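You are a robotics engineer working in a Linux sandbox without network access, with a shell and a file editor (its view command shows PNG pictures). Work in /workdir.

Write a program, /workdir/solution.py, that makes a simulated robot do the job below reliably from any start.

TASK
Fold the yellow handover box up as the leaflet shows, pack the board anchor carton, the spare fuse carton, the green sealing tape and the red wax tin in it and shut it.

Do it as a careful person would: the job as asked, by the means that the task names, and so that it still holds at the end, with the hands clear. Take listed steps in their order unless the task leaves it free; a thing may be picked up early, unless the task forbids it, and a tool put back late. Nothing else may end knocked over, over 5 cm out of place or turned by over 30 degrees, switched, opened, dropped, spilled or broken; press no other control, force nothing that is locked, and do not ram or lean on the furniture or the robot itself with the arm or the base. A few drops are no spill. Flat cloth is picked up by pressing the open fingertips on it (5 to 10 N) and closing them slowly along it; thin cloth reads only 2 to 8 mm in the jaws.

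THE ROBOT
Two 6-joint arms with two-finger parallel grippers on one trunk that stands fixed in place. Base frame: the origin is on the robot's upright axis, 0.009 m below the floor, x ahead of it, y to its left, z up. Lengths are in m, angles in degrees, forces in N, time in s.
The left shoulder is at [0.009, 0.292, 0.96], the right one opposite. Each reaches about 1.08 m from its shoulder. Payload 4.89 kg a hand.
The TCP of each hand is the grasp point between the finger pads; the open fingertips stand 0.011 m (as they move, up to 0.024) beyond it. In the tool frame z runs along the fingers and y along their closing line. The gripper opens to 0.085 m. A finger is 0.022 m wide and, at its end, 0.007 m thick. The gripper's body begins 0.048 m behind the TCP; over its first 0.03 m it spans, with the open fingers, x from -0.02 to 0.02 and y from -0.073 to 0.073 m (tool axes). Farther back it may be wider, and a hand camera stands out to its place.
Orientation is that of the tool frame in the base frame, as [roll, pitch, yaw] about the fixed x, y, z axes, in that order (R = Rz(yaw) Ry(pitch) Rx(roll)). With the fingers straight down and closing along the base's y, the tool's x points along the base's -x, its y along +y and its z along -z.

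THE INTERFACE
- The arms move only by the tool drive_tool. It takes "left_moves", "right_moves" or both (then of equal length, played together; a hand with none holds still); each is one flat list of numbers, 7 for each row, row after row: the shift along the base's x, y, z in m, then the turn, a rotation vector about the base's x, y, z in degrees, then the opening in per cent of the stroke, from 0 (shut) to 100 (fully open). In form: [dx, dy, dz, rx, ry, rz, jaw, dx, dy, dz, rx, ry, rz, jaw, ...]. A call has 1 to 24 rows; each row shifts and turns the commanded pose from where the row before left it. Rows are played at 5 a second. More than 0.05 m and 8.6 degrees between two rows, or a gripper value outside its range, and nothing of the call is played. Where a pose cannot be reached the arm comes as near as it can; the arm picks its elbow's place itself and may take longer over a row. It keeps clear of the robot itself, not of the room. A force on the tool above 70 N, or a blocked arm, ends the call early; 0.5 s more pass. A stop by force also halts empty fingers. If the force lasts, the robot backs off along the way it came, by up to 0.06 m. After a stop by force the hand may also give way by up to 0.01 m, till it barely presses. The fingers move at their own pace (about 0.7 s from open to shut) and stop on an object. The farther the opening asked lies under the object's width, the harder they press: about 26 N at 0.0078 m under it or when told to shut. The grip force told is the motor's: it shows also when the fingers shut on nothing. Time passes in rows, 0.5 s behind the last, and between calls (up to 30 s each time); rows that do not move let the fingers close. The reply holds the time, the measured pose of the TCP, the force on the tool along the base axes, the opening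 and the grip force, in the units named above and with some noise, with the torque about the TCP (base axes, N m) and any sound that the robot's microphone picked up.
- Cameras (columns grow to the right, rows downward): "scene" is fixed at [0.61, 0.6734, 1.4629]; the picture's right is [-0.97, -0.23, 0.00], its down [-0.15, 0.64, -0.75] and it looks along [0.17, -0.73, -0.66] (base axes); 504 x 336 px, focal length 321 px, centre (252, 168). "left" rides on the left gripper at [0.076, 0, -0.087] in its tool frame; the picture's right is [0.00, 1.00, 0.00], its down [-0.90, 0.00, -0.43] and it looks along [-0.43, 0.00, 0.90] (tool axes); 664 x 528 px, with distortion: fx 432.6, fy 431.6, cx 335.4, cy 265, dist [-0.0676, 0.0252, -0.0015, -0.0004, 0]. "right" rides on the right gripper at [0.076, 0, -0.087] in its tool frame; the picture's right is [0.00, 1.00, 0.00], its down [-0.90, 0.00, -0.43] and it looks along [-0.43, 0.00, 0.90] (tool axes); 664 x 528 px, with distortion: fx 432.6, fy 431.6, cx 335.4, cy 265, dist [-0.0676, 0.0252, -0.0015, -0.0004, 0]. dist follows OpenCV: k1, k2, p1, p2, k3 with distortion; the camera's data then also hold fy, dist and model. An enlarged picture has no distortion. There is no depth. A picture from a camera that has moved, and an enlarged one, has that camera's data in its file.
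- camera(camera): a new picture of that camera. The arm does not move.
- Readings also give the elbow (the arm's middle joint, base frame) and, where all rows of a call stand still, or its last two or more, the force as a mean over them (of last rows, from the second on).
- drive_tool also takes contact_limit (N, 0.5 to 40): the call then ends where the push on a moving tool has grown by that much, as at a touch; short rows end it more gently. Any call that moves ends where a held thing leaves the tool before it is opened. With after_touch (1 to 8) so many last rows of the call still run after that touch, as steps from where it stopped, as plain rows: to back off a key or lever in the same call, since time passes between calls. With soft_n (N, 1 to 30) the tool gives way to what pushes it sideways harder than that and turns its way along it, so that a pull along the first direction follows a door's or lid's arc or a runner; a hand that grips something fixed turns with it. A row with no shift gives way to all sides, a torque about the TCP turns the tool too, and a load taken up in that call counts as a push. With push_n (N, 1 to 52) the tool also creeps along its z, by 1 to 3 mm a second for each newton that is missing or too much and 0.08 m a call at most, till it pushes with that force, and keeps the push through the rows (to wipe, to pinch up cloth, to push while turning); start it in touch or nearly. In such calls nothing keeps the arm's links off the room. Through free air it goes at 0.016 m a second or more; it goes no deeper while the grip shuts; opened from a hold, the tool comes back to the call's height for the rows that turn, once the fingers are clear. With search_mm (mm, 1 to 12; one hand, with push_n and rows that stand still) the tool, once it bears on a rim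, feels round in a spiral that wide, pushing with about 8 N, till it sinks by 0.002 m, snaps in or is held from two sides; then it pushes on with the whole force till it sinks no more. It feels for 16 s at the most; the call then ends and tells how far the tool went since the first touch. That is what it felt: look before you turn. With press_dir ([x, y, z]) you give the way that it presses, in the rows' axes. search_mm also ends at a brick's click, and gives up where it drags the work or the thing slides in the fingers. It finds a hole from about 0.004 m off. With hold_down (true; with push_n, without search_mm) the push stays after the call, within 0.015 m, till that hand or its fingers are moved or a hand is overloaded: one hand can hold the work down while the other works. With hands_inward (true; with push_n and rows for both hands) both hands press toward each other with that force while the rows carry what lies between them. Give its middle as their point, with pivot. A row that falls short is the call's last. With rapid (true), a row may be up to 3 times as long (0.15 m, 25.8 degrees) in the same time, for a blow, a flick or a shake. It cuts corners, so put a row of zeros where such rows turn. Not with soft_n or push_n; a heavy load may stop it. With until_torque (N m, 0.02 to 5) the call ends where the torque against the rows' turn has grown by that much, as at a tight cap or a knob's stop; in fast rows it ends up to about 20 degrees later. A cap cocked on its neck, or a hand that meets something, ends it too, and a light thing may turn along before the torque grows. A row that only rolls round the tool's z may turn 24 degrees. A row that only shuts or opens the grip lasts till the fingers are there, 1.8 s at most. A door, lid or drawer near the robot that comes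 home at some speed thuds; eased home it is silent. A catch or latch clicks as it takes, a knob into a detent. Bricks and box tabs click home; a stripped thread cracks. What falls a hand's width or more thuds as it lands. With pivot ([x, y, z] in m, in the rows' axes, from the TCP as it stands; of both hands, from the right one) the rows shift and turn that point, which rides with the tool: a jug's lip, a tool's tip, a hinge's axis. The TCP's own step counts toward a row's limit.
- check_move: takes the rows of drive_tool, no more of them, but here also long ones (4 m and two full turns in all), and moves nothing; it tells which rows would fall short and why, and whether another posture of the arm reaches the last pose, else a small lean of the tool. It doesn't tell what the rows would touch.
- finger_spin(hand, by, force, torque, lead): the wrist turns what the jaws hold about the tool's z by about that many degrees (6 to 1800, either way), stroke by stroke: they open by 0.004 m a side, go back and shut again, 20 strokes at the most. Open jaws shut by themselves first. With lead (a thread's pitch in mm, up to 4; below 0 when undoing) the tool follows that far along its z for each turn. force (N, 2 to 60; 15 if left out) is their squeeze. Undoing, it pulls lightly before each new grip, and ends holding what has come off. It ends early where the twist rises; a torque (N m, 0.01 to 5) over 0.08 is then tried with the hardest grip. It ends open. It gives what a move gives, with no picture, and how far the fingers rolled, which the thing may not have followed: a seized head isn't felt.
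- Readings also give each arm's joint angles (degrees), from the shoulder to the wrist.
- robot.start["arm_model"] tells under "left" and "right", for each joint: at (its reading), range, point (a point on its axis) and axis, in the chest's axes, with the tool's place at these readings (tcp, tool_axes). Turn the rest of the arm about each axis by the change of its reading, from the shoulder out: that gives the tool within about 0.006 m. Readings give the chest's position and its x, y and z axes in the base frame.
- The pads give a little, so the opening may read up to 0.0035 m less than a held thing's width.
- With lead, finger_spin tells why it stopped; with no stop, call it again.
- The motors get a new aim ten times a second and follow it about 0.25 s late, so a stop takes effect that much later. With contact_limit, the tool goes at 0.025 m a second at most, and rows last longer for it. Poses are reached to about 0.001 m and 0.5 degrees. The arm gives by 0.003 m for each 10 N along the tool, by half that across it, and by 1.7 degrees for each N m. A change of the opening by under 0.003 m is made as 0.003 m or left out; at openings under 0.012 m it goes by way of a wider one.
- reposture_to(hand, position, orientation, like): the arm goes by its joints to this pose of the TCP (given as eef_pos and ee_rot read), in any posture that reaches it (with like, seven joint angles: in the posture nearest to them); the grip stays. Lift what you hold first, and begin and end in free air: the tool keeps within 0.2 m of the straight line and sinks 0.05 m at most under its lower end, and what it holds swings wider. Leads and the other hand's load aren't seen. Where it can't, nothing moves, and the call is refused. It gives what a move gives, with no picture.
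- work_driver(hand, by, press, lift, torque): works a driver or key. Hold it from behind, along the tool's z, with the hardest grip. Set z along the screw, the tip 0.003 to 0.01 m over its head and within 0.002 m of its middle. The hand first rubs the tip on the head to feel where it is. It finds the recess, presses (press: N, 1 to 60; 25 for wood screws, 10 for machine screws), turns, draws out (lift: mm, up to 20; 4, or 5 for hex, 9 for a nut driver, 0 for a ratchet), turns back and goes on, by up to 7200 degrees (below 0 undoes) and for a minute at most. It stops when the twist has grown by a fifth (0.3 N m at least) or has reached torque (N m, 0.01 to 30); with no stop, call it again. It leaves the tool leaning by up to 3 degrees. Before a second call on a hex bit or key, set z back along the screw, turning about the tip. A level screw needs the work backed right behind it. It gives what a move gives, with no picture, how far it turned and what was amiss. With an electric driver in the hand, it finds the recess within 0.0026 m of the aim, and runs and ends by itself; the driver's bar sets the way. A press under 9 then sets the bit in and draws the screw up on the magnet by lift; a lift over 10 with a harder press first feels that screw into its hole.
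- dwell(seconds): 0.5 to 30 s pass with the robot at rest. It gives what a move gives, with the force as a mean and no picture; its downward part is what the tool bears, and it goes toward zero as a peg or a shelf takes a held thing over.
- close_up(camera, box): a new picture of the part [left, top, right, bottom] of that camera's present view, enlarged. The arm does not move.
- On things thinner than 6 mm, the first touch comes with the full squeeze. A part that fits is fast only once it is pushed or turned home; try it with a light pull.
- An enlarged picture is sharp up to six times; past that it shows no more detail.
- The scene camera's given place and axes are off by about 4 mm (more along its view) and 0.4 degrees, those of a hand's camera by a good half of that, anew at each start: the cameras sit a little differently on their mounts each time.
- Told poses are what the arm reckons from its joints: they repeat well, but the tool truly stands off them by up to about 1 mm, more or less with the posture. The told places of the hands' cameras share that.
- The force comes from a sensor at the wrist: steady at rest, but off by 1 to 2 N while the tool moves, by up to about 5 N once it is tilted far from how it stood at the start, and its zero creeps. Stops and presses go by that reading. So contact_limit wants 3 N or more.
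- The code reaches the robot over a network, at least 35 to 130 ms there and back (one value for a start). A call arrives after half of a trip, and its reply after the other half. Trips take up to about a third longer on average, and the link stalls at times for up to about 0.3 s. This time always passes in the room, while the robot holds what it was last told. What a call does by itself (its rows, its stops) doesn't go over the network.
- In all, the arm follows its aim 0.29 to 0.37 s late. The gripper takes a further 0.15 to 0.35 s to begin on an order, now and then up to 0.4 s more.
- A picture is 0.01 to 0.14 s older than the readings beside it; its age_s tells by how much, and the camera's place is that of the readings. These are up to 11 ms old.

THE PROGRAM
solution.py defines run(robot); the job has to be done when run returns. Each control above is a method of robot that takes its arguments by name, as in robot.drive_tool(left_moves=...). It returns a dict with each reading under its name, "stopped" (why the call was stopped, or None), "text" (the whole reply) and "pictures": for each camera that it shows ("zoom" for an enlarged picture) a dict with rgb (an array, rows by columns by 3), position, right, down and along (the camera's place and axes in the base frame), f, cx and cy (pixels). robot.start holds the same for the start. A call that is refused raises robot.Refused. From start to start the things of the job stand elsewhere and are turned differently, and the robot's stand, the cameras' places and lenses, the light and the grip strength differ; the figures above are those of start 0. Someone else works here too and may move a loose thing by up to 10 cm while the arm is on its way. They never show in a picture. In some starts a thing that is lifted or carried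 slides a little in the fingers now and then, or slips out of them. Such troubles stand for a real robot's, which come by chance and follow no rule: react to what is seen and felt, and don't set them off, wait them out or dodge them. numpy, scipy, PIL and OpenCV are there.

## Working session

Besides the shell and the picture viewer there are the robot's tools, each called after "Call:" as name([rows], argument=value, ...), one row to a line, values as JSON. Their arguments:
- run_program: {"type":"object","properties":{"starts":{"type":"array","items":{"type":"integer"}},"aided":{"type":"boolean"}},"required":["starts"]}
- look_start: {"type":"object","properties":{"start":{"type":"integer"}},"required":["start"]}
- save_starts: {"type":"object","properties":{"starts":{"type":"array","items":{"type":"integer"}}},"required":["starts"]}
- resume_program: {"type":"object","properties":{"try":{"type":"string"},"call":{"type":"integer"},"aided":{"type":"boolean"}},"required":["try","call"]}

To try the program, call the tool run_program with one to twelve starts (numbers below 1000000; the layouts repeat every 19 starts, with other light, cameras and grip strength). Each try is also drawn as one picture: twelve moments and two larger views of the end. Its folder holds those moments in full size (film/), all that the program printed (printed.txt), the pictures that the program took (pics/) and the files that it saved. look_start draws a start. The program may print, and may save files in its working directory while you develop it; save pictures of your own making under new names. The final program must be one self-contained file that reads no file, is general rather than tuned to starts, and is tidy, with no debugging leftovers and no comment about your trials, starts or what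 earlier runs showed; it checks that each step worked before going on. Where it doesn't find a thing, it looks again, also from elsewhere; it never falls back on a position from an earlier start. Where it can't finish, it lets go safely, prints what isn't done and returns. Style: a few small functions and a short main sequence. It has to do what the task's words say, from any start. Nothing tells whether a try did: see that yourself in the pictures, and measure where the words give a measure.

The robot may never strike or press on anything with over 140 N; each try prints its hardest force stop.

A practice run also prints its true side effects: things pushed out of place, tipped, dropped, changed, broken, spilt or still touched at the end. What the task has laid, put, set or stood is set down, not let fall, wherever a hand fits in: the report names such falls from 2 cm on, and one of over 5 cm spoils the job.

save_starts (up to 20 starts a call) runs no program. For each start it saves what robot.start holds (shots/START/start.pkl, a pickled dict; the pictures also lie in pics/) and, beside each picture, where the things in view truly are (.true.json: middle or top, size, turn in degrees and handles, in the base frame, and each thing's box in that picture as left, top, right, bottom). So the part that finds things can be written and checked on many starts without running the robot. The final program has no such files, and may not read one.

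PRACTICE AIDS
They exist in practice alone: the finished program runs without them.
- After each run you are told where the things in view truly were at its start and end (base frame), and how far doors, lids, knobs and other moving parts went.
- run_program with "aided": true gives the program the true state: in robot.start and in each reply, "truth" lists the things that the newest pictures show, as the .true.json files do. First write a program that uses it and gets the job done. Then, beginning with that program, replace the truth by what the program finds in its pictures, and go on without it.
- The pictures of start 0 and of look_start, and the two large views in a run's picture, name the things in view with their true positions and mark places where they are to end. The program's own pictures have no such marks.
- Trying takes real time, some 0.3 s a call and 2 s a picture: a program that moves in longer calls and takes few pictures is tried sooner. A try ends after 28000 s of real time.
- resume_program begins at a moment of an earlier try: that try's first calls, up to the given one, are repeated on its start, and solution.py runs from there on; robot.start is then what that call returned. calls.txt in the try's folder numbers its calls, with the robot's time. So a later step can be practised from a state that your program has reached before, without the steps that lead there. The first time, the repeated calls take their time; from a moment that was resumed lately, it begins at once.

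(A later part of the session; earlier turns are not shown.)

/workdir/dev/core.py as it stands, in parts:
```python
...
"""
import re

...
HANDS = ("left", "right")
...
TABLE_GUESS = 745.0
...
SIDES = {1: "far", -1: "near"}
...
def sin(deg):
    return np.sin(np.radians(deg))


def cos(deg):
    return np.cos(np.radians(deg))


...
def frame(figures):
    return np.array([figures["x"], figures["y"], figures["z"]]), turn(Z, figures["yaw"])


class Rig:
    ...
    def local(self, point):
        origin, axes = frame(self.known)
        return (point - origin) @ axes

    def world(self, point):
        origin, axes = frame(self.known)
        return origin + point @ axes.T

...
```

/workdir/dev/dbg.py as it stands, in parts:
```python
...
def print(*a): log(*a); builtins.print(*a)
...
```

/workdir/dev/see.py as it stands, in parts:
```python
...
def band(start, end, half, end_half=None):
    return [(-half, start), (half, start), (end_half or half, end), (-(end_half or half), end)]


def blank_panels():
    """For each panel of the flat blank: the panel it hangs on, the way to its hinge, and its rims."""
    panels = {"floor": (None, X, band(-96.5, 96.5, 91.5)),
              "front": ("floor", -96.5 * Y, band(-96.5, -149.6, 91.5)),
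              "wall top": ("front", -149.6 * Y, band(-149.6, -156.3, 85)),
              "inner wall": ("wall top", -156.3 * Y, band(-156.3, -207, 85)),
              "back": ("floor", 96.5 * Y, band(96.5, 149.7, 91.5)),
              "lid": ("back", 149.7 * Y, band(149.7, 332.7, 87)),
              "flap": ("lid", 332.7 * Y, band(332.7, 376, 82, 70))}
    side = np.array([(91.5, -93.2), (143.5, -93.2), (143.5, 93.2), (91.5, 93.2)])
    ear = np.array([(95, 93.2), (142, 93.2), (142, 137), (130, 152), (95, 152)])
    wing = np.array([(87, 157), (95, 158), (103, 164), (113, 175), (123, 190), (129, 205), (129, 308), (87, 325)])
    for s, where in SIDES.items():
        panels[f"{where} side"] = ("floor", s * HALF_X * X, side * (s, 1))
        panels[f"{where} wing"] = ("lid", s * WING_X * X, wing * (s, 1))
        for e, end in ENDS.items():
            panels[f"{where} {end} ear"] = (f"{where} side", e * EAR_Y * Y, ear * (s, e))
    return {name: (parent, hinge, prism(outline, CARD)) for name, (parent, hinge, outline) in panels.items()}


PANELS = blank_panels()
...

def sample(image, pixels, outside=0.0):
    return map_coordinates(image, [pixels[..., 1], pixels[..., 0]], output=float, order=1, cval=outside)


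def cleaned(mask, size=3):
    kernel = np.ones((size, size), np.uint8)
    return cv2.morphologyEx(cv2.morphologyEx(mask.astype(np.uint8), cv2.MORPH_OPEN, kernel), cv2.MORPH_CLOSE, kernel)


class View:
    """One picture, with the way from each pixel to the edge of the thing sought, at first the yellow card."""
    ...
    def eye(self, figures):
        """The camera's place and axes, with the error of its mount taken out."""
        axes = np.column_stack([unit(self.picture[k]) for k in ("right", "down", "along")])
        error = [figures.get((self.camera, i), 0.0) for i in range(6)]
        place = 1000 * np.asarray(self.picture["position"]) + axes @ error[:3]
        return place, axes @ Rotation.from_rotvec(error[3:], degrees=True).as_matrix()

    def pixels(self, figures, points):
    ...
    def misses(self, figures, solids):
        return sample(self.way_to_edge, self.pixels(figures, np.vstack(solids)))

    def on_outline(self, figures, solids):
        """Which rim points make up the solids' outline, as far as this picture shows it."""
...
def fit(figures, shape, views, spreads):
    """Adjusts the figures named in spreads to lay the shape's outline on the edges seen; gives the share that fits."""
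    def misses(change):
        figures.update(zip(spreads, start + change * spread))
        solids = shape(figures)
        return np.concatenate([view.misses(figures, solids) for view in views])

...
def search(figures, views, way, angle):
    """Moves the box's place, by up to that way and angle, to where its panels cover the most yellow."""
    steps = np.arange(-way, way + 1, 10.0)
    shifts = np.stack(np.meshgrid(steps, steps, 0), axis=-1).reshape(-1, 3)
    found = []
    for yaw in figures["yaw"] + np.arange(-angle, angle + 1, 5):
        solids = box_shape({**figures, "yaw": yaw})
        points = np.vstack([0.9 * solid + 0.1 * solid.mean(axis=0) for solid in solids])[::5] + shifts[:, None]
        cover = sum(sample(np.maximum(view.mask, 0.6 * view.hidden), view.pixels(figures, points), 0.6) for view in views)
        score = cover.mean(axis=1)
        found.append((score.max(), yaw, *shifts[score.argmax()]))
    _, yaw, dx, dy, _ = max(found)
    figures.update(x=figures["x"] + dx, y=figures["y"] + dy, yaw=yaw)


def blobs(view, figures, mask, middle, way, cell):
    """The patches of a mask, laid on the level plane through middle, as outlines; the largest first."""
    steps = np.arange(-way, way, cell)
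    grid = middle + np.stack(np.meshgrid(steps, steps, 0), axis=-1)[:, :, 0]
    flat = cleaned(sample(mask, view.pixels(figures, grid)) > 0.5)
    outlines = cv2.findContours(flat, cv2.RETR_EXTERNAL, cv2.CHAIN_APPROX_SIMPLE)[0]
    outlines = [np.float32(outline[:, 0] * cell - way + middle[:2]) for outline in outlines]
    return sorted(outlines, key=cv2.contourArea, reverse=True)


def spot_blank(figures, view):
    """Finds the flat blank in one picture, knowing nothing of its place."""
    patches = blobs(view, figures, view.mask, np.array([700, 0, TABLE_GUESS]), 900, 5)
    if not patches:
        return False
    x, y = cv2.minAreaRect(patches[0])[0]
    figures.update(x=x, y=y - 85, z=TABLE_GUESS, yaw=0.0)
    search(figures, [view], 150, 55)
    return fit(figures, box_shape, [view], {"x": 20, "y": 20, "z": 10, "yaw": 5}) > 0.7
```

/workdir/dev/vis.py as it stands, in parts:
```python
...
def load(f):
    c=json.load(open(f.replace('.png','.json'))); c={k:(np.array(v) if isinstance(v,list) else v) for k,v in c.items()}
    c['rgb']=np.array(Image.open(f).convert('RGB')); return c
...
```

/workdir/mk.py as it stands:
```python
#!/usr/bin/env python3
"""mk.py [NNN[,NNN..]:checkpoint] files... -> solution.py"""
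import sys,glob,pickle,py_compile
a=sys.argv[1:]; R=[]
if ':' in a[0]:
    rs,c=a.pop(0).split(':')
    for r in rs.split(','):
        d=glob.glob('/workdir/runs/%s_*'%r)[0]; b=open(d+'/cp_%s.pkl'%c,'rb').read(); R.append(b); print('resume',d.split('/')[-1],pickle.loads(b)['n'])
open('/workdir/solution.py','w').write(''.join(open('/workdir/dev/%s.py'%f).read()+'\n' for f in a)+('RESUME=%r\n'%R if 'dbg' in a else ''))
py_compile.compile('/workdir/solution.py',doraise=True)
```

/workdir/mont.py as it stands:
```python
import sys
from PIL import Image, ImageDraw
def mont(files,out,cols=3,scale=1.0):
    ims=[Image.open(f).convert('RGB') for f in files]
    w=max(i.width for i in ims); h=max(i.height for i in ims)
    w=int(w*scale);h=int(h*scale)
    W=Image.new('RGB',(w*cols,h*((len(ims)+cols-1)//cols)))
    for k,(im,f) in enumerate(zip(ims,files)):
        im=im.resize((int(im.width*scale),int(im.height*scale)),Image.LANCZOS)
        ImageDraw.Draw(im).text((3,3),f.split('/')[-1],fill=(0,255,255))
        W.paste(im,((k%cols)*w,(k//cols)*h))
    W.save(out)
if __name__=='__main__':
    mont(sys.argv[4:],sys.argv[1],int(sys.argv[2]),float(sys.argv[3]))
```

```bash
cd /workdir && sed -i "s#d=glob.glob('/workdir/runs/%s_\*'%r)\[0\]#d=glob.glob('/workdir/runs/'+(r.replace('/','_start') if '/' in r else r+'_*'))[0]#" mk.py && for s in 0 2 5 12 14 15; do echo "-- $s"; grep -E "FIT|!!" runs/036_start$s/log.txt | cut -c1-150; done; grep -v np.float runs/036_start0/log.txt | tail -14 | cut -c1-120; ls -l --time-style=full-iso runs/036_*/film.png | awk '{print $7,$9}'; python3 mont.py tmp/m.png 4 0.55 runs/036_start5/pics/0[0-3][0-9]_{left,right}.png
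```

```text
-- 0
3 FIT 1.00 756.7,-10.2,751.2 -22.5 err -7.3,0.7,-2.8 y-0.3 
33 FIT 0.90 763.0,-13.0,752.9 -21.9 err -0.5,0.5,-1.1 y0.1 
41 L -0.5,-0.6,2.9 g70.1 F 0.5,0.6,1.5 | 0.4,-0.5,1.1 y-0.3 t0  !! stopped in row 10 (left hand): touch
44 L -24.2,30.4,2.9 g70.4 F 0.8,-0.3,2.3 | -21.0,22.8,1.1 y-1.3 t0  !! stopped in row 4 (left hand): the held thing left the tool; the commanded pose 
54 FIT 0.88 751.6,16.0,752.9 -22.9 err -0.4,-0.1,-1.1 y0.1 
-- 2
3 FIT 1.00 820.0,293.6,737.1 2.8 err -0.9,3.9,0.9 y0.5 
33 FIT 0.91 820.4,289.3,734.7 2.3 err -0.6,-0.4,-1.5 y0.3 
41 L -0.5,-0.6,4.8 g70.4 F -0.3,0.2,1.2 | 0.8,0.5,1.5 y0.1 t0  !! stopped in row 9 (left hand): touch
45 L -30.1,40.2,6.4 g70.4 F 0.2,-0.1,0.2 | -25.3,31.4,1.5 y-1.3 t0  !! stopped in row 3 (left hand): the held thing left the tool; the commanded pose 
54 FIT 0.89 793.4,319.0,734.7 1.1 err -0.7,-0.7,-1.5 y0.1 
-- 5
3 FIT 1.00 757.9,383.0,760.6 28.6 err -6.0,3.9,6.6 y-0.5 
33 FIT 0.89 764.1,382.0,753.4 29.2 err -0.9,0.2,-0.5 y0.2 
41 L 0.2,-1.0,3.1 g70.4 F 0.2,-0.2,1.3 | 0.9,-0.1,0.5 y-0.1 t0  !! stopped in row 10 (left hand): touch
45 L -29.9,39.3,5.1 g69.6 F -0.0,-0.1,0.2 | -25.8,29.9,0.8 y-1.5 t0  !! stopped in row 3 (left hand): the held thing left the tool; the commanded pose
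54 FIT 0.88 726.7,394.8,753.4 27.8 err -0.7,-0.6,-0.8 y-0.2 
-- 12
3 FIT 1.00 775.6,252.9,749.0 24.4 err -2.1,0.4,0.7 y0.3 
33 FIT 0.93 777.8,251.8,744.8 24.2 err -0.5,-1.5,-3.5 y0.2 
41 L 0.1,0.4,5.9 g70.4 F 0.0,0.1,0.6 | 0.4,1.6,3.5 y-0.0 t0  !! stopped in row 8 (left hand): touch
54 FIT 0.93 741.5,267.2,744.8 22.9 err -0.3,-1.8,-3.5 y-0.1 
-- 14
3 FIT 1.00 826.0,-29.4,743.5 4.7 err 1.2,3.2,-0.8 y-0.0 
33 FIT 0.92 825.0,-31.9,745.2 4.7 err 0.1,0.8,0.9 y-0.3 
41 L -0.2,-0.3,2.2 g70.6 F 0.3,0.1,1.8 | -0.1,-0.7,-0.9 y0.1 t0  !! stopped in row 10 (left hand): touch
54 FIT 0.92 796.5,-4.2,745.2 3.6 err 0.5,0.1,0.6 y0.6 
-- 15
3 FIT 1.00 787.7,359.1,740.1 7.7 err 8.2,-0.2,-10.1 y-0.4 
33 FIT 0.92 778.8,358.1,749.0 8.0 err -0.9,-0.1,-1.3 y0.0 
41 L 0.7,-0.2,4.2 g70.4 F 0.5,0.5,1.0 | 0.8,0.0,1.3 y0.1 t0  !! stopped in row 8 (left hand): touch
45 L -30.2,39.3,7.1 g70.4 F 0.3,0.5,0.3 | -26.0,30.8,1.3 y-1.2 t0  !! stopped in row 3 (left hand): the held thing left the tool; the commanded pose i
54 FIT 0.93 748.4,384.3,749.0 6.7 err -0.4,-0.7,-1.3 y-0.3 
35 R -60.0,-381.4,248.6 g85.1 F 0.2,0.7,0.1 | 0.6,-0.6,1.1 y-0.1 t0  
== checkpoint survey 38 t=60
40 L -0.6,-0.7,14.1 g70.1 F 0.4,-0.0,0.6 | 0.4,-0.5,1.1 y-0.3 t0  
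41 L -0.5,-0.6,2.9 g70.1 F 0.5,0.6,1.5 | 0.4,-0.5,1.1 y-0.3 t0  !! stopped in row 10 (left hand): touch
42 L -0.3,-0.3,2.5 g71.2 F -1.8,1.3,8.8 | 0.4,-0.5,1.1 y-0.3 t0  
43 L -14.3,14.3,2.5 g71.5 F 1.9,-2.0,9.0 | -12.2,10.4,1.1 y-1.0 t0  
44 L -24.2,30.4,2.9 g70.4 F 0.8,-0.3,2.3 | -21.0,22.8,1.1 y-1.3 t0  !! stopped in row 4 (left hand): the held thing left
45 L -24.5,30.3,9.6 g70.1 F -0.0,0.5,-0.3 | -21.0,22.8,1.1 y-1.3 t0  
46 L -23.8,30.6,109.8 g70.1 F 0.6,0.1,-0.7 | -21.0,22.8,1.1 y-1.3 t0  
48 L -70.7,256.7,228.8 g84.0 F 0.7,-0.1,-1.0 | -20.9,23.0,1.1 y-1.1 t0  
50 R -70.0,-206.4,229.2 g85.1 F 0.2,-0.6,-0.4 | -21.0,22.8,1.1 y-1.1 t0  
54 FIT 0.88 751.6,16.0,752.9 -22.9 err -0.4,-0.1,-1.1 y0.1 
== checkpoint slide 55 t=86
DONE
00:00:00.000000000 runs/036_start0/film.png
00:00:00.000000000 runs/036_start12/film.png
00:00:00.000000000 runs/036_start14/film.png
00:00:00.000000000 runs/036_start15/film.png
00:00:00.000000000 runs/036_start2/film.png
00:00:00.000000000 runs/036_start5/film.png
```

View /workdir/tmp/m.png

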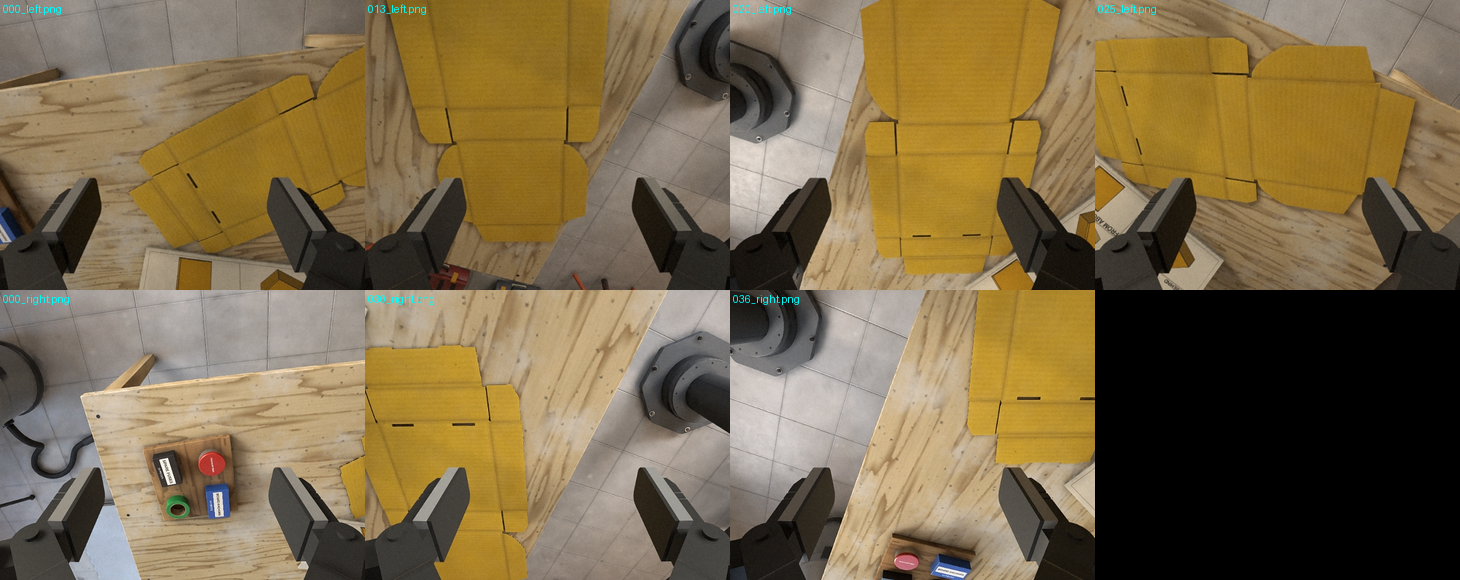

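```bash
cd /workdir && cat > tmp/off.py <<'E'
import sys,time,pickle,glob; sys.path[:0]=['/workdir/tmp']
from PIL import Image
exec(''.join(open('/workdir/dev/%s.py'%f).read() for f in ('core','see','plan')))
def shots(d): return [pickle.load(open(f,'rb')) for f in sorted(glob.glob('/workdir/runs/%s/v*.pkl'%d))]
class FakeRig(Rig):
    def __init__(s,known): s.known=dict(known)
def overlay(v,f,shape=None):
    so=(shape or box_shape)(f); on=v.on_outline(f,so); px=v.pixels(f,np.vstack(so)); m=v.misses(f,so); im=np.ascontiguousarray(v.picture['rgb']).astype(np.uint8).copy()
    im[v.hidden>0]=im[v.hidden>0]//2+np.array([0,0,90],np.uint8)
    for p,e in zip(px[on],m[on]): cv2.circle(im,tuple(p.round().astype(int).tolist()),2,(0,255,0) if abs(e)<2.5 else (255,0,0),-1)
    return im
E
cat > tmp/t2.py <<'E'
exec(open('/workdir/tmp/off.py').read())
acc=0;n=0;acc2=0
for s in (0,2,5,14,15):
    S=shots('036_start%d'%s); k=S[7]['known']; rig=FakeRig(k)
    g=np.stack(np.meshgrid(np.arange(0,160,.4),np.arange(-225,390,.4),2.8,indexing='ij'),-1)[:,:,0]
    for sh in S[1:7]:
        v=View(sh['camera'],sh['picture'])
        for sg in (1,-1):
            px=v.pixels(k,rig.world(g*(sg,1,1))); w=(sample(v.dark,px,1)<0.01)*1.0/np.linalg.norm(rig.world(g*(sg,1,1))-v.eye(k)[0],axis=-1)**4*1e10
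            acc=acc+w*sample(v.yellow,px); acc2=acc2+w[...,None]*np.stack([sample(v.rgb[...,i],px) for i in range(3)],-1); n=n+w
y=acc/n; ims=[np.repeat(np.clip(y*400,0,255).astype(np.uint8)[...,None],3,2),np.clip(acc2/n[...,None]*1.3,0,255).astype(np.uint8)]
for im in ims:
  for _,_,r in PANELS.values():
    for p in r: cv2.circle(im,(int((p[1]+225)/.4),int(p[0]/.4)),1,(255,0,0),-1)
Image.fromarray(np.vstack(ims)).save('/workdir/tmp/m.png')
m=y>0.37
print([(yy,round(m[:,int((yy+225)/.4)].nonzero()[0].max()*.4,1)) for yy in (-200,-180,-160,-153,-150,-148,-145,-140,-135,-120,-100,0,100,120,135,140,145,150,160,165,170,175,180,190,200,210,220,250,300,305,310,315,320,325,330,335,350,372)])
print([(xx,round(m[int(xx/.4)].nonzero()[0].min()*.4-225,1),round(m[int(xx/.4)].nonzero()[0].max()*.4-225,1)) for xx in (0,25,35,50,65,75,82,100,110,125,135)])
E
python3 tmp/t2.py | sed 's/np.float64//g'
```

```text
[(-200, (85.2)), (-180, (86.4)), (-160, (87.6)), (-153, (88.0)), (-150, (132.4)), (-148, (133.6)), (-145, (135.2)), (-140, (137.6)), (-135, (140.0)), (-120, (141.2)), (-100, (141.2)), (0, (143.2)), (100, (141.2)), (120, (141.2)), (135, (140.4)), (140, (138.4)), (145, (135.6)), (150, (133.2)), (160, (98.8)), (165, (104.8)), (170, (109.2)), (175, (113.2)), (180, (116.4)), (190, (122.4)), (200, (127.2)), (210, (130.4)), (220, (130.4)), (250, (130.0)), (300, (130.0)), (305, (130.0)), (310, (124.0)), (315, (110.8)), (320, (100.4)), (325, (88.4)), (330, (86.4)), (335, (80.0)), (350, (76.0)), (372, (70.0))]
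[(0, (-206.2), (375.8)), (25, (-206.2), (375.4)), (35, (-208.6), (375.4)), (50, (-209.0), (375.4)), (65, (-209.0), (375.4)), (75, (-206.2), (352.2)), (82, (-206.2), (332.2)), (100, (-152.2), (319.8)), (110, (-152.2), (315.4)), (125, (-152.2), (309.4)), (135, (-146.2), (147.0))]
```

View /workdir/tmp/m.png

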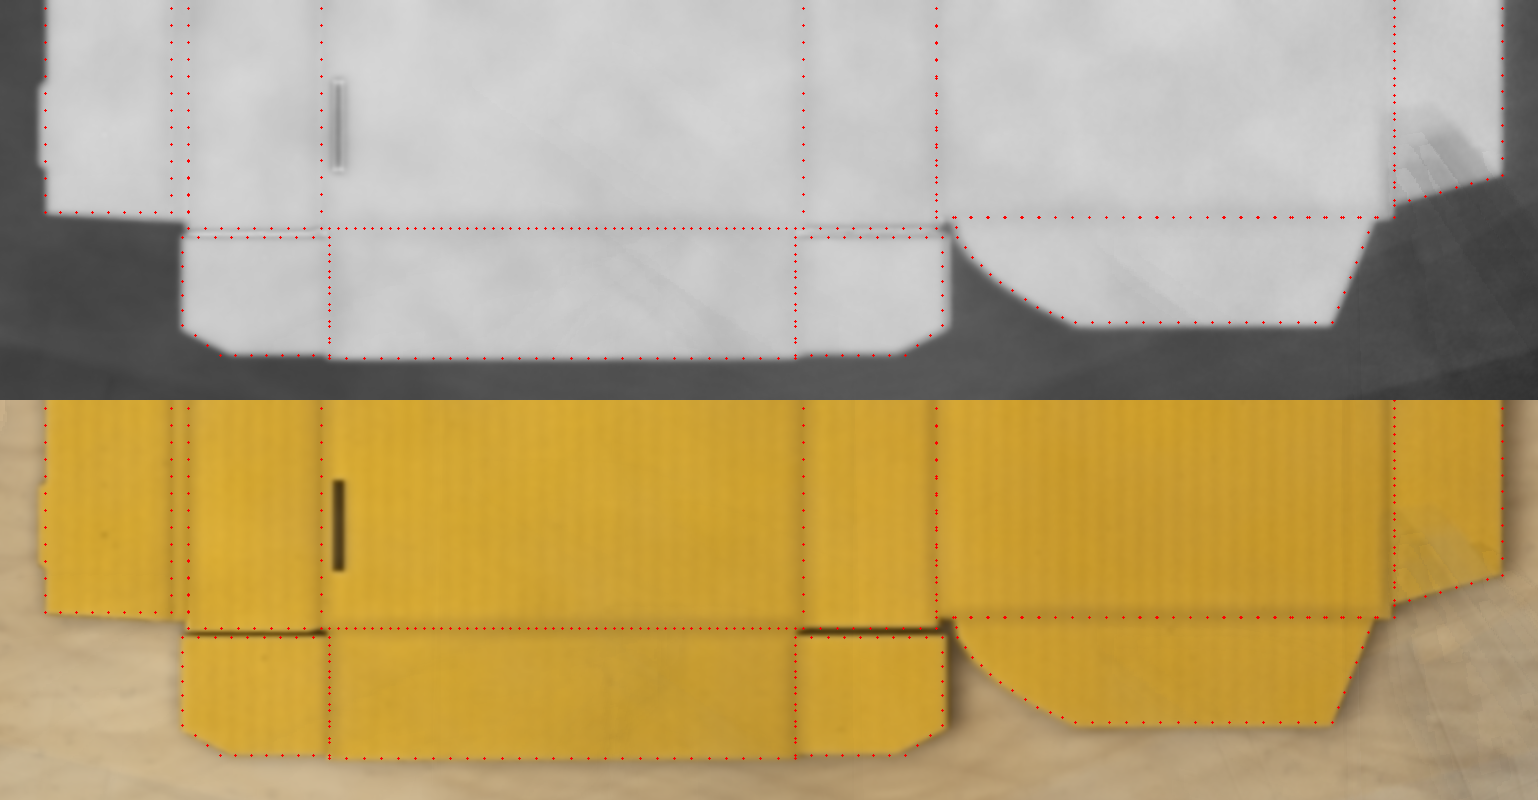

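```bash
cd /workdir && python3 - <<'E'
p='/workdir/dev/see.py'; s=open(p).read()
s=s.replace('band(-149.6, -156.3, 85)','band(-149.6, -156.3, 88)').replace('band(-156.3, -207, 85)','band(-156.3, -207, 88, 85)')
s=s.replace('band(-96.5, -149.6, 91.5)','band(-96.5, -149.6, 92.5)').replace('band(96.5, 149.7, 91.5)','band(96.5, 149.7, 92)')
s=s.replace('[(95, 93.2), (142, 93.2), (142, 137), (130, 152), (95, 152)]','[(94, 93.2), (141.5, 93.2), (141.5, 134), (131.5, 152.5), (94, 152.5)]')
s=s.replace('(129, 205), (129, 308)','(130, 207), (130, 307)').replace('0.37','0.35')
open(p,'w').write(s)
E
cat > tmp/t3.py <<'E'
exec(open('/workdir/tmp/off.py').read())
ims=[]
for s in (0,2,5,12,14,15):
    S=shots('036_start%d'%s); V=[View(x['camera'],x['picture']) for x in S[1:7]]; c=np.mean([x['pose'][0] for x in S[1:7]],0); yaw=np.mean([x['pose'][1] for x in S[1:7]])
    for fixz in (0,1):
        k=dict(S[1]['known']); sp={"x": 15, "y": 15, "z": 15, "yaw": 3, **{(hand, i): 2 if i < 3 else 0.25 for hand in HANDS for i in range(6)}}
        if fixz: k['z']=c[2]; del sp['z']
        t=time.time(); q=fit(k,box_shape,V,sp); print(s,'%.2f'%q,(frame(k)[0]-c).round(1),round(k['yaw']-yaw,2),np.round([k[h,i] for h in HANDS for i in range(6)],1),'%.1f'%(time.time()-t))
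    if s in (0,12): ims+=[overlay(v,k) for v in (V[1],V[2],V[5])]
Image.fromarray(np.vstack([np.hstack(ims[:3]),np.hstack(ims[3:])])).resize((1500,795)).save('/workdir/tmp/m.png')
E
python3 tmp/t3.py
```

```text
0 0.92 [-0.1  0.8 -1.1] 0.23 [ 4.8 -0.2  6.4 -0.2 -0.1 -0.4  2.2 -0.2  0.1  0.2  0.1 -0.4] 0.8
0 0.93 [-0.2  0.8  0. ] 0.24 [ 4.6  0.1  5.5 -0.2 -0.1 -0.4  2.2  0.3 -0.9  0.2  0.1 -0.4] 0.7
2 0.95 [-0.8 -0.3 -1.1] 0.1 [ 3.7 -5.9  9.9 -0.4 -0.3 -0.3  0.8 -3.8  1.7  0.5  0.1  0. ] 0.7
2 0.95 [-0.8 -0.3  0. ] 0.1 [ 3.8 -5.5  9.  -0.4 -0.3 -0.3  0.8 -3.1  0.7  0.5  0.1  0. ] 0.6
5 0.92 [-1.1 -0.3 -0.9] 0.08 [ 3.1 -1.5  7.6 -0.2 -0.1  0.  -1.6  1.2  4.8 -0.1  0.2 -0.2] 0.7
5 0.92 [-1.1 -0.3  0. ] 0.09 [ 3.  -1.3  6.8 -0.2 -0.1  0.  -1.4  1.8  4.  -0.   0.2 -0.2] 0.8
12 0.97 [ 0.1 -1.7 -3.2] 0.05 [ 2.4 -6.1  3.2 -0.2 -0.1  0.1 -1.3 -3.1  1.9  0.2  0.   0.1] 0.7
12 0.96 [ 0.1 -1.6  0. ] 0.06 [ 2.3 -5.   0.5 -0.2 -0.1  0.1 -1.1 -1.6 -1.   0.3  0.   0.1] 0.5
14 0.95 [-0.1  0.8  0.4] -0.3 [ 5.5 -3.2  2.8 -0.2 -0.   0.  -0.8 -1.4  3.8  0.1  0.3 -0.1] 1.4
14 0.95 [-0.1  0.8  0. ] -0.3 [ 5.5 -3.4  3.2 -0.2 -0.   0.  -0.9 -1.6  4.2  0.1  0.3 -0.1] 0.9
15 0.97 [-1.  -0.2 -1.4] -0.06 [ 4.4 -5.3  6.8 -0.1 -0.3  0.2 -1.   0.2  3.8  0.2 -0.1  0.3] 0.9
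15 0.96 [-1.  -0.2  0. ] -0.06 [ 4.4 -4.9  5.6 -0.1 -0.3  0.2 -0.9  0.6  2.6  0.2 -0.1  0.3] 0.7
```

View /workdir/tmp/m.png

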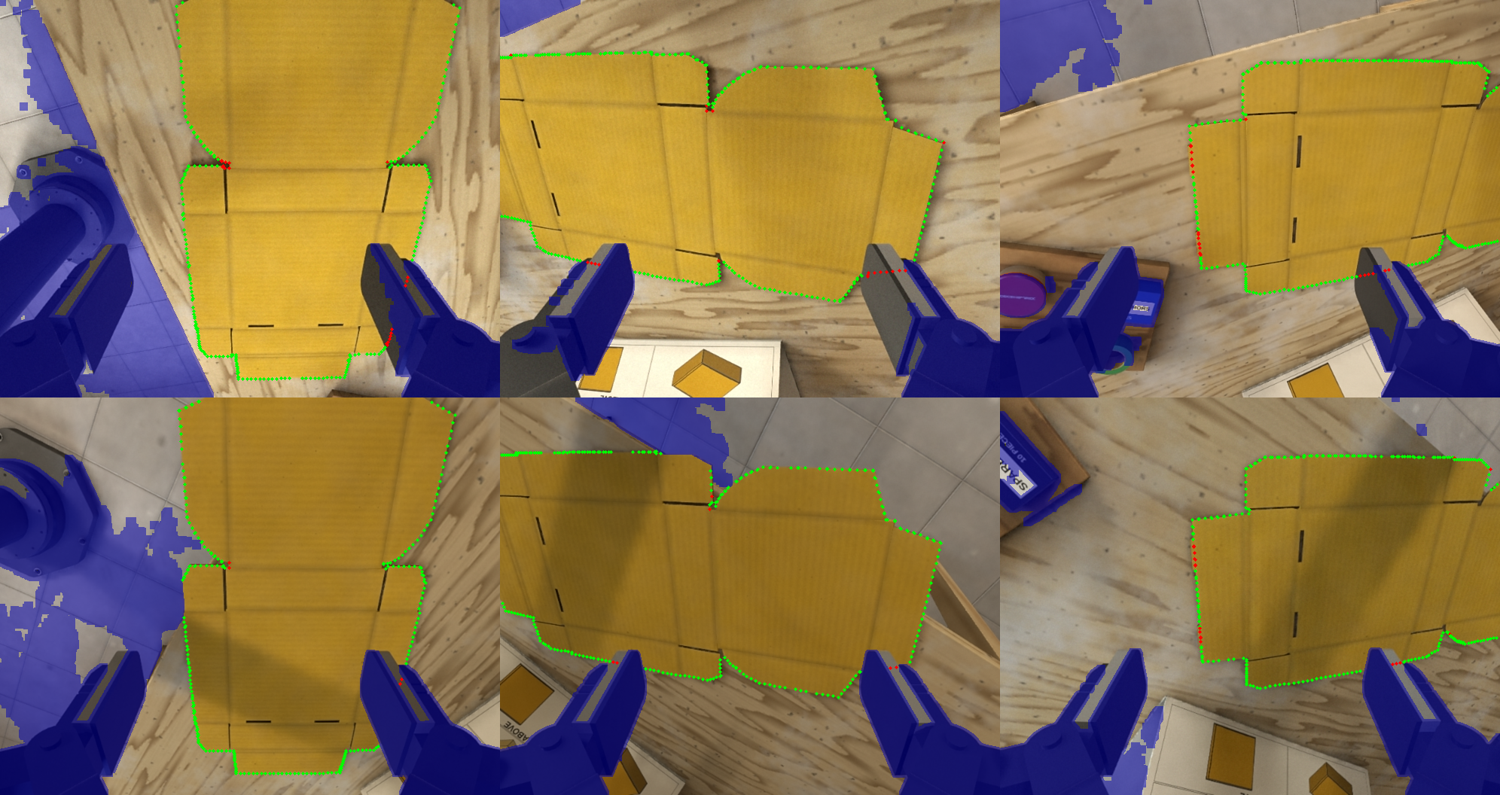

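```bash
cd /workdir && python3 - <<'E'
p='/workdir/dev/see.py'; s=open(p).read()
s=s.replace('''        self.dark = cleaned((self.rgb.max(axis=2) < 60) & (self.yellow < 0.35), 5)
        self.seek(cleaned(self.yellow > 0.35), self.dark | cleaned(self.yellow < 0.05, 5))

    def seek(self, mask, hidden):
        self.mask, self.hidden = mask, cv2.dilate(hidden, np.ones((7, 7), np.uint8))
''','''        row, column = np.indices(red.shape) / np.reshape(red.shape, (2, 1, 1))
        self.fingers = np.uint8((camera in HANDS) & (row > 0.57) & (abs(column - 0.5) > 0.18))
        arms = (self.yellow < 0.05) | (self.yellow < 0.35) & (self.rgb.max(axis=2) < 60)
        self.seek(cleaned(self.yellow > 0.35), cleaned(arms, 5))

    def seek(self, mask, hidden=0):
        self.mask, self.hidden = mask, cv2.dilate(self.fingers | hidden, np.ones((7, 7), np.uint8))
''')
s=s.replace('''def blobs(view, figures, mask, middle, way, cell):
    """The patches of a mask, laid on the level plane through middle, as outlines; the largest first."""
    steps = np.arange(-way, way, cell)
    grid = middle + np.stack(np.meshgrid(steps, steps, 0), axis=-1)[:, :, 0]
    flat = cleaned(sample(mask, view.pixels(figures, grid)) > 0.5)''','''def patches(view, figures, middle, way, cell):
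    """The outlines of what is sought in a view, laid on the level plane through middle; the largest first."""
    flat = cleaned(sample(view.mask, view.pixels(figures, middle + grid(way, cell))) > 0.5)''')
s=s.replace('''    patches = blobs(view, figures, view.mask, np.array([700, 0, TABLE_GUESS]), 900, 5)
    if not patches:
        return False
    x, y = cv2.minAreaRect(patches[0])[0]''','''    outlines = patches(view, figures, np.array([700, 0, TABLE_GUESS]), 900, 5)
    if not outlines:
        return False
    x, y = cv2.minAreaRect(outlines[0])[0]''')
s=s.replace('''    steps = np.arange(-way, way + 1, 10.0)
    shifts = np.stack(np.meshgrid(steps, steps, 0), axis=-1).reshape(-1, 3)
''','''    shifts = grid(way, 10).reshape(-1, 3)
''')
s=s.replace('''def sample(image''','''def grid(way, cell):
    steps = np.arange(-way, way + cell / 2, cell)
    return np.stack(np.meshgrid(steps, steps, 0), axis=-1)[:, :, 0]


def sample(image''')
open(p,'w').write(s)
p='/workdir/dev/plan.py'; s=open(p).read()
s+='''
def table_borders(rig, views):
    """The table's edge before the blank and the leaflet's foot behind it, each as a point and the way off it."""
    spots = rig.world(grid(600, 4))
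    seen = [1 - sample(view.fingers, view.pixels(rig.known, spots), 1) for view in views]
    wood = [sample(np.minimum(view.yellow, 0.2), view.pixels(rig.known, spots)) for view in views]
    wood = np.where(sum(seen) > 0, (np.array(wood) * seen).sum(axis=0) / (sum(seen) + 1e-9), np.nan)
    angle, way, along = np.meshgrid(np.arange(-50, 51), np.arange(100, 420, 4), np.arange(-400, 400, 10), indexing="ij")
    borders = []
    for side in SIDES:
        out = side * np.stack([cos(angle), sin(angle), 0 * angle], axis=-1)
        line = out * way[..., None] + np.cross(Z, out) * along[..., None]
        inner, outer = (sample(wood, (line + step * out + 600) / 4, np.nan) for step in (-6, 6))
        contrast = np.nansum(inner - outer, axis=2)
        best = (*np.unravel_index(contrast.argmax(), contrast.shape), 0)
        borders.append((rig.world(line[best]), frame(rig.known)[1] @ -out[best]))
    return borders

'''
open(p,'w').write(s)
E
cat > dev/items.py <<'E'
# ---------------------------------------------------------------- finding the spares

class Item(NamedTuple):
    name: str
    length: float
    width: float
    hue: float | None
    berth: tuple


ITEMS = (Item("red wax tin", 52, 52, 352, (-44, 38)), Item("spare fuse carton", 68, 42, None, (34, 38)),
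         Item("board anchor carton", 75, 46, 225, (-33, -31)), Item("green sealing tape", 50, 50, 130, (45, -31)))
ITEM_HEIGHT = 20


def colour_mask(view, item):
    hue, saturation, value = cv2.cvtColor(view.rgb, cv2.COLOR_RGB2HSV).transpose(2, 0, 1)
    if item.hue is None:
        mask = (value < 0.5 * np.median(value)) & (value * saturation < 18)
    else:
        mask = (abs((hue - item.hue + 180) % 360 - 180) < (18 if item.hue > 300 else 35)) & (saturation > 0.3) & (value > 40)
    return cleaned(mask & (view.fingers == 0))


def spot_item(rig, view, item, middle, way):
    """The middle and the long axis of the item, in the robot's frame, if the view shows it whole."""
    view.seek(colour_mask(view, item))
    found = []
    for outline in patches(view, rig.known, middle, way, 1.5):
        (x, y), sizes, angle = cv2.minAreaRect(outline)
        misfit = abs(max(sizes) - item.length - 5) + abs(min(sizes) - item.width - 5)
        found.append((misfit, x, y, angle + 90 * (sizes[1] > sizes[0])))
    return min(found, default=(99, 0, 0, 0))

E
sed -i 's/^import re$/import re\nfrom typing import NamedTuple/' dev/core.py; sed -i "s/('core','see','plan')/('core','see','plan','items')/" tmp/off.py
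cat > tmp/t4.py <<'E'
exec(open('/workdir/tmp/off.py').read())
ims=[];ims2=[]
for s in (0,2,5,12,14,15):
    S=shots('036_start%d'%s); V=[View(x['camera'],x['picture']) for x in S[1:8]]; rig=FakeRig(S[7]['known'])
    t=time.time(); B=table_borders(rig,V[:6]); t=time.time()-t
    g=rig.world(grid(600,4)); w=[1-sample(v.fingers,v.pixels(rig.known,g),1) for v in V]
    im=(sum(a[...,None]*np.stack([sample(v.rgb[...,i],v.pixels(rig.known,g)) for i in range(3)],-1) for a,v in zip(w,V))/(sum(w)[...,None]+1e-6)).astype(np.uint8)
    for p,n in B:
        a,b=[tuple(((rig.local(p+d*np.cross(Z,n))[:2]+600)/4).astype(int).tolist()) for d in (-1500,1500)]; cv2.line(im,a,b,(255,0,0),1)
    ims.append(im); print(s,'%.1fs'%t,[round((frame(rig.known)[0]-p)@n) for p,n in B],end=' ')
    o=V[6].picture['rgb'].copy()
    for it in ITEMS:
        r=spot_item(rig,V[6],it,rig.world(np.array([0,-400,22])),400); T=S[7]['truth'].get(it.name)
        print('%.0f'%r[0],T and (np.array(r[1:3])-1000*np.array(T['centre'][:2])).round(),T and round((r[3]-T['yaw']+90)%180-90),end='; ')
        cv2.drawContours(o,cv2.findContours(V[6].mask,0,2)[0],-1,(255,0,255),1)
    print(); ims2.append(cv2.resize(o,(602,478)))
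Image.fromarray(np.vstack([np.hstack(ims),np.hstack(ims2[:3]),np.hstack(ims2[3:])])).save('/workdir/tmp/m.png')
E
python3 tmp/t4.py; python3 --version
```

```text
0 0.3s [280, 184] 11 [ 5. -1.] 86; 26 [-10.  11.] 1; 9 [2. 1.] 1; 14 [-0.  0.] -49; 
2 0.2s [172, 252] 12 [ 4. -1.] -18; 12 [-1.  0.] 0; 7 [ 0. -2.] -2; 10 [-0.  0.] -18; 
5 0.2s [208, 216] 12 [ 1. -2.] 79; 57 [10. 17.] 0; 4 [ 2. -1.] 0; 6 [ 4. -2.] 16; 
12 0.2s [256, 172] 12 [ 4. -2.] 36; 36 [14. -9.] -1; 55 [20. -7.] 0; 99 [-728.  208.] -54; 
14 0.3s [280, 232] 12 [4. 1.] -31; 34 [-11.  -7.] 1; 8 [ 2. -0.] 0; 8 [2. 0.] 59; 
15 0.2s [208, 176] 11 [ 1. -0.] -5; 2 [-0.  1.] 0; 10 [ 0. -1.] 0; 80 [-27.   1.] -87; 
Python 3.13.15
```

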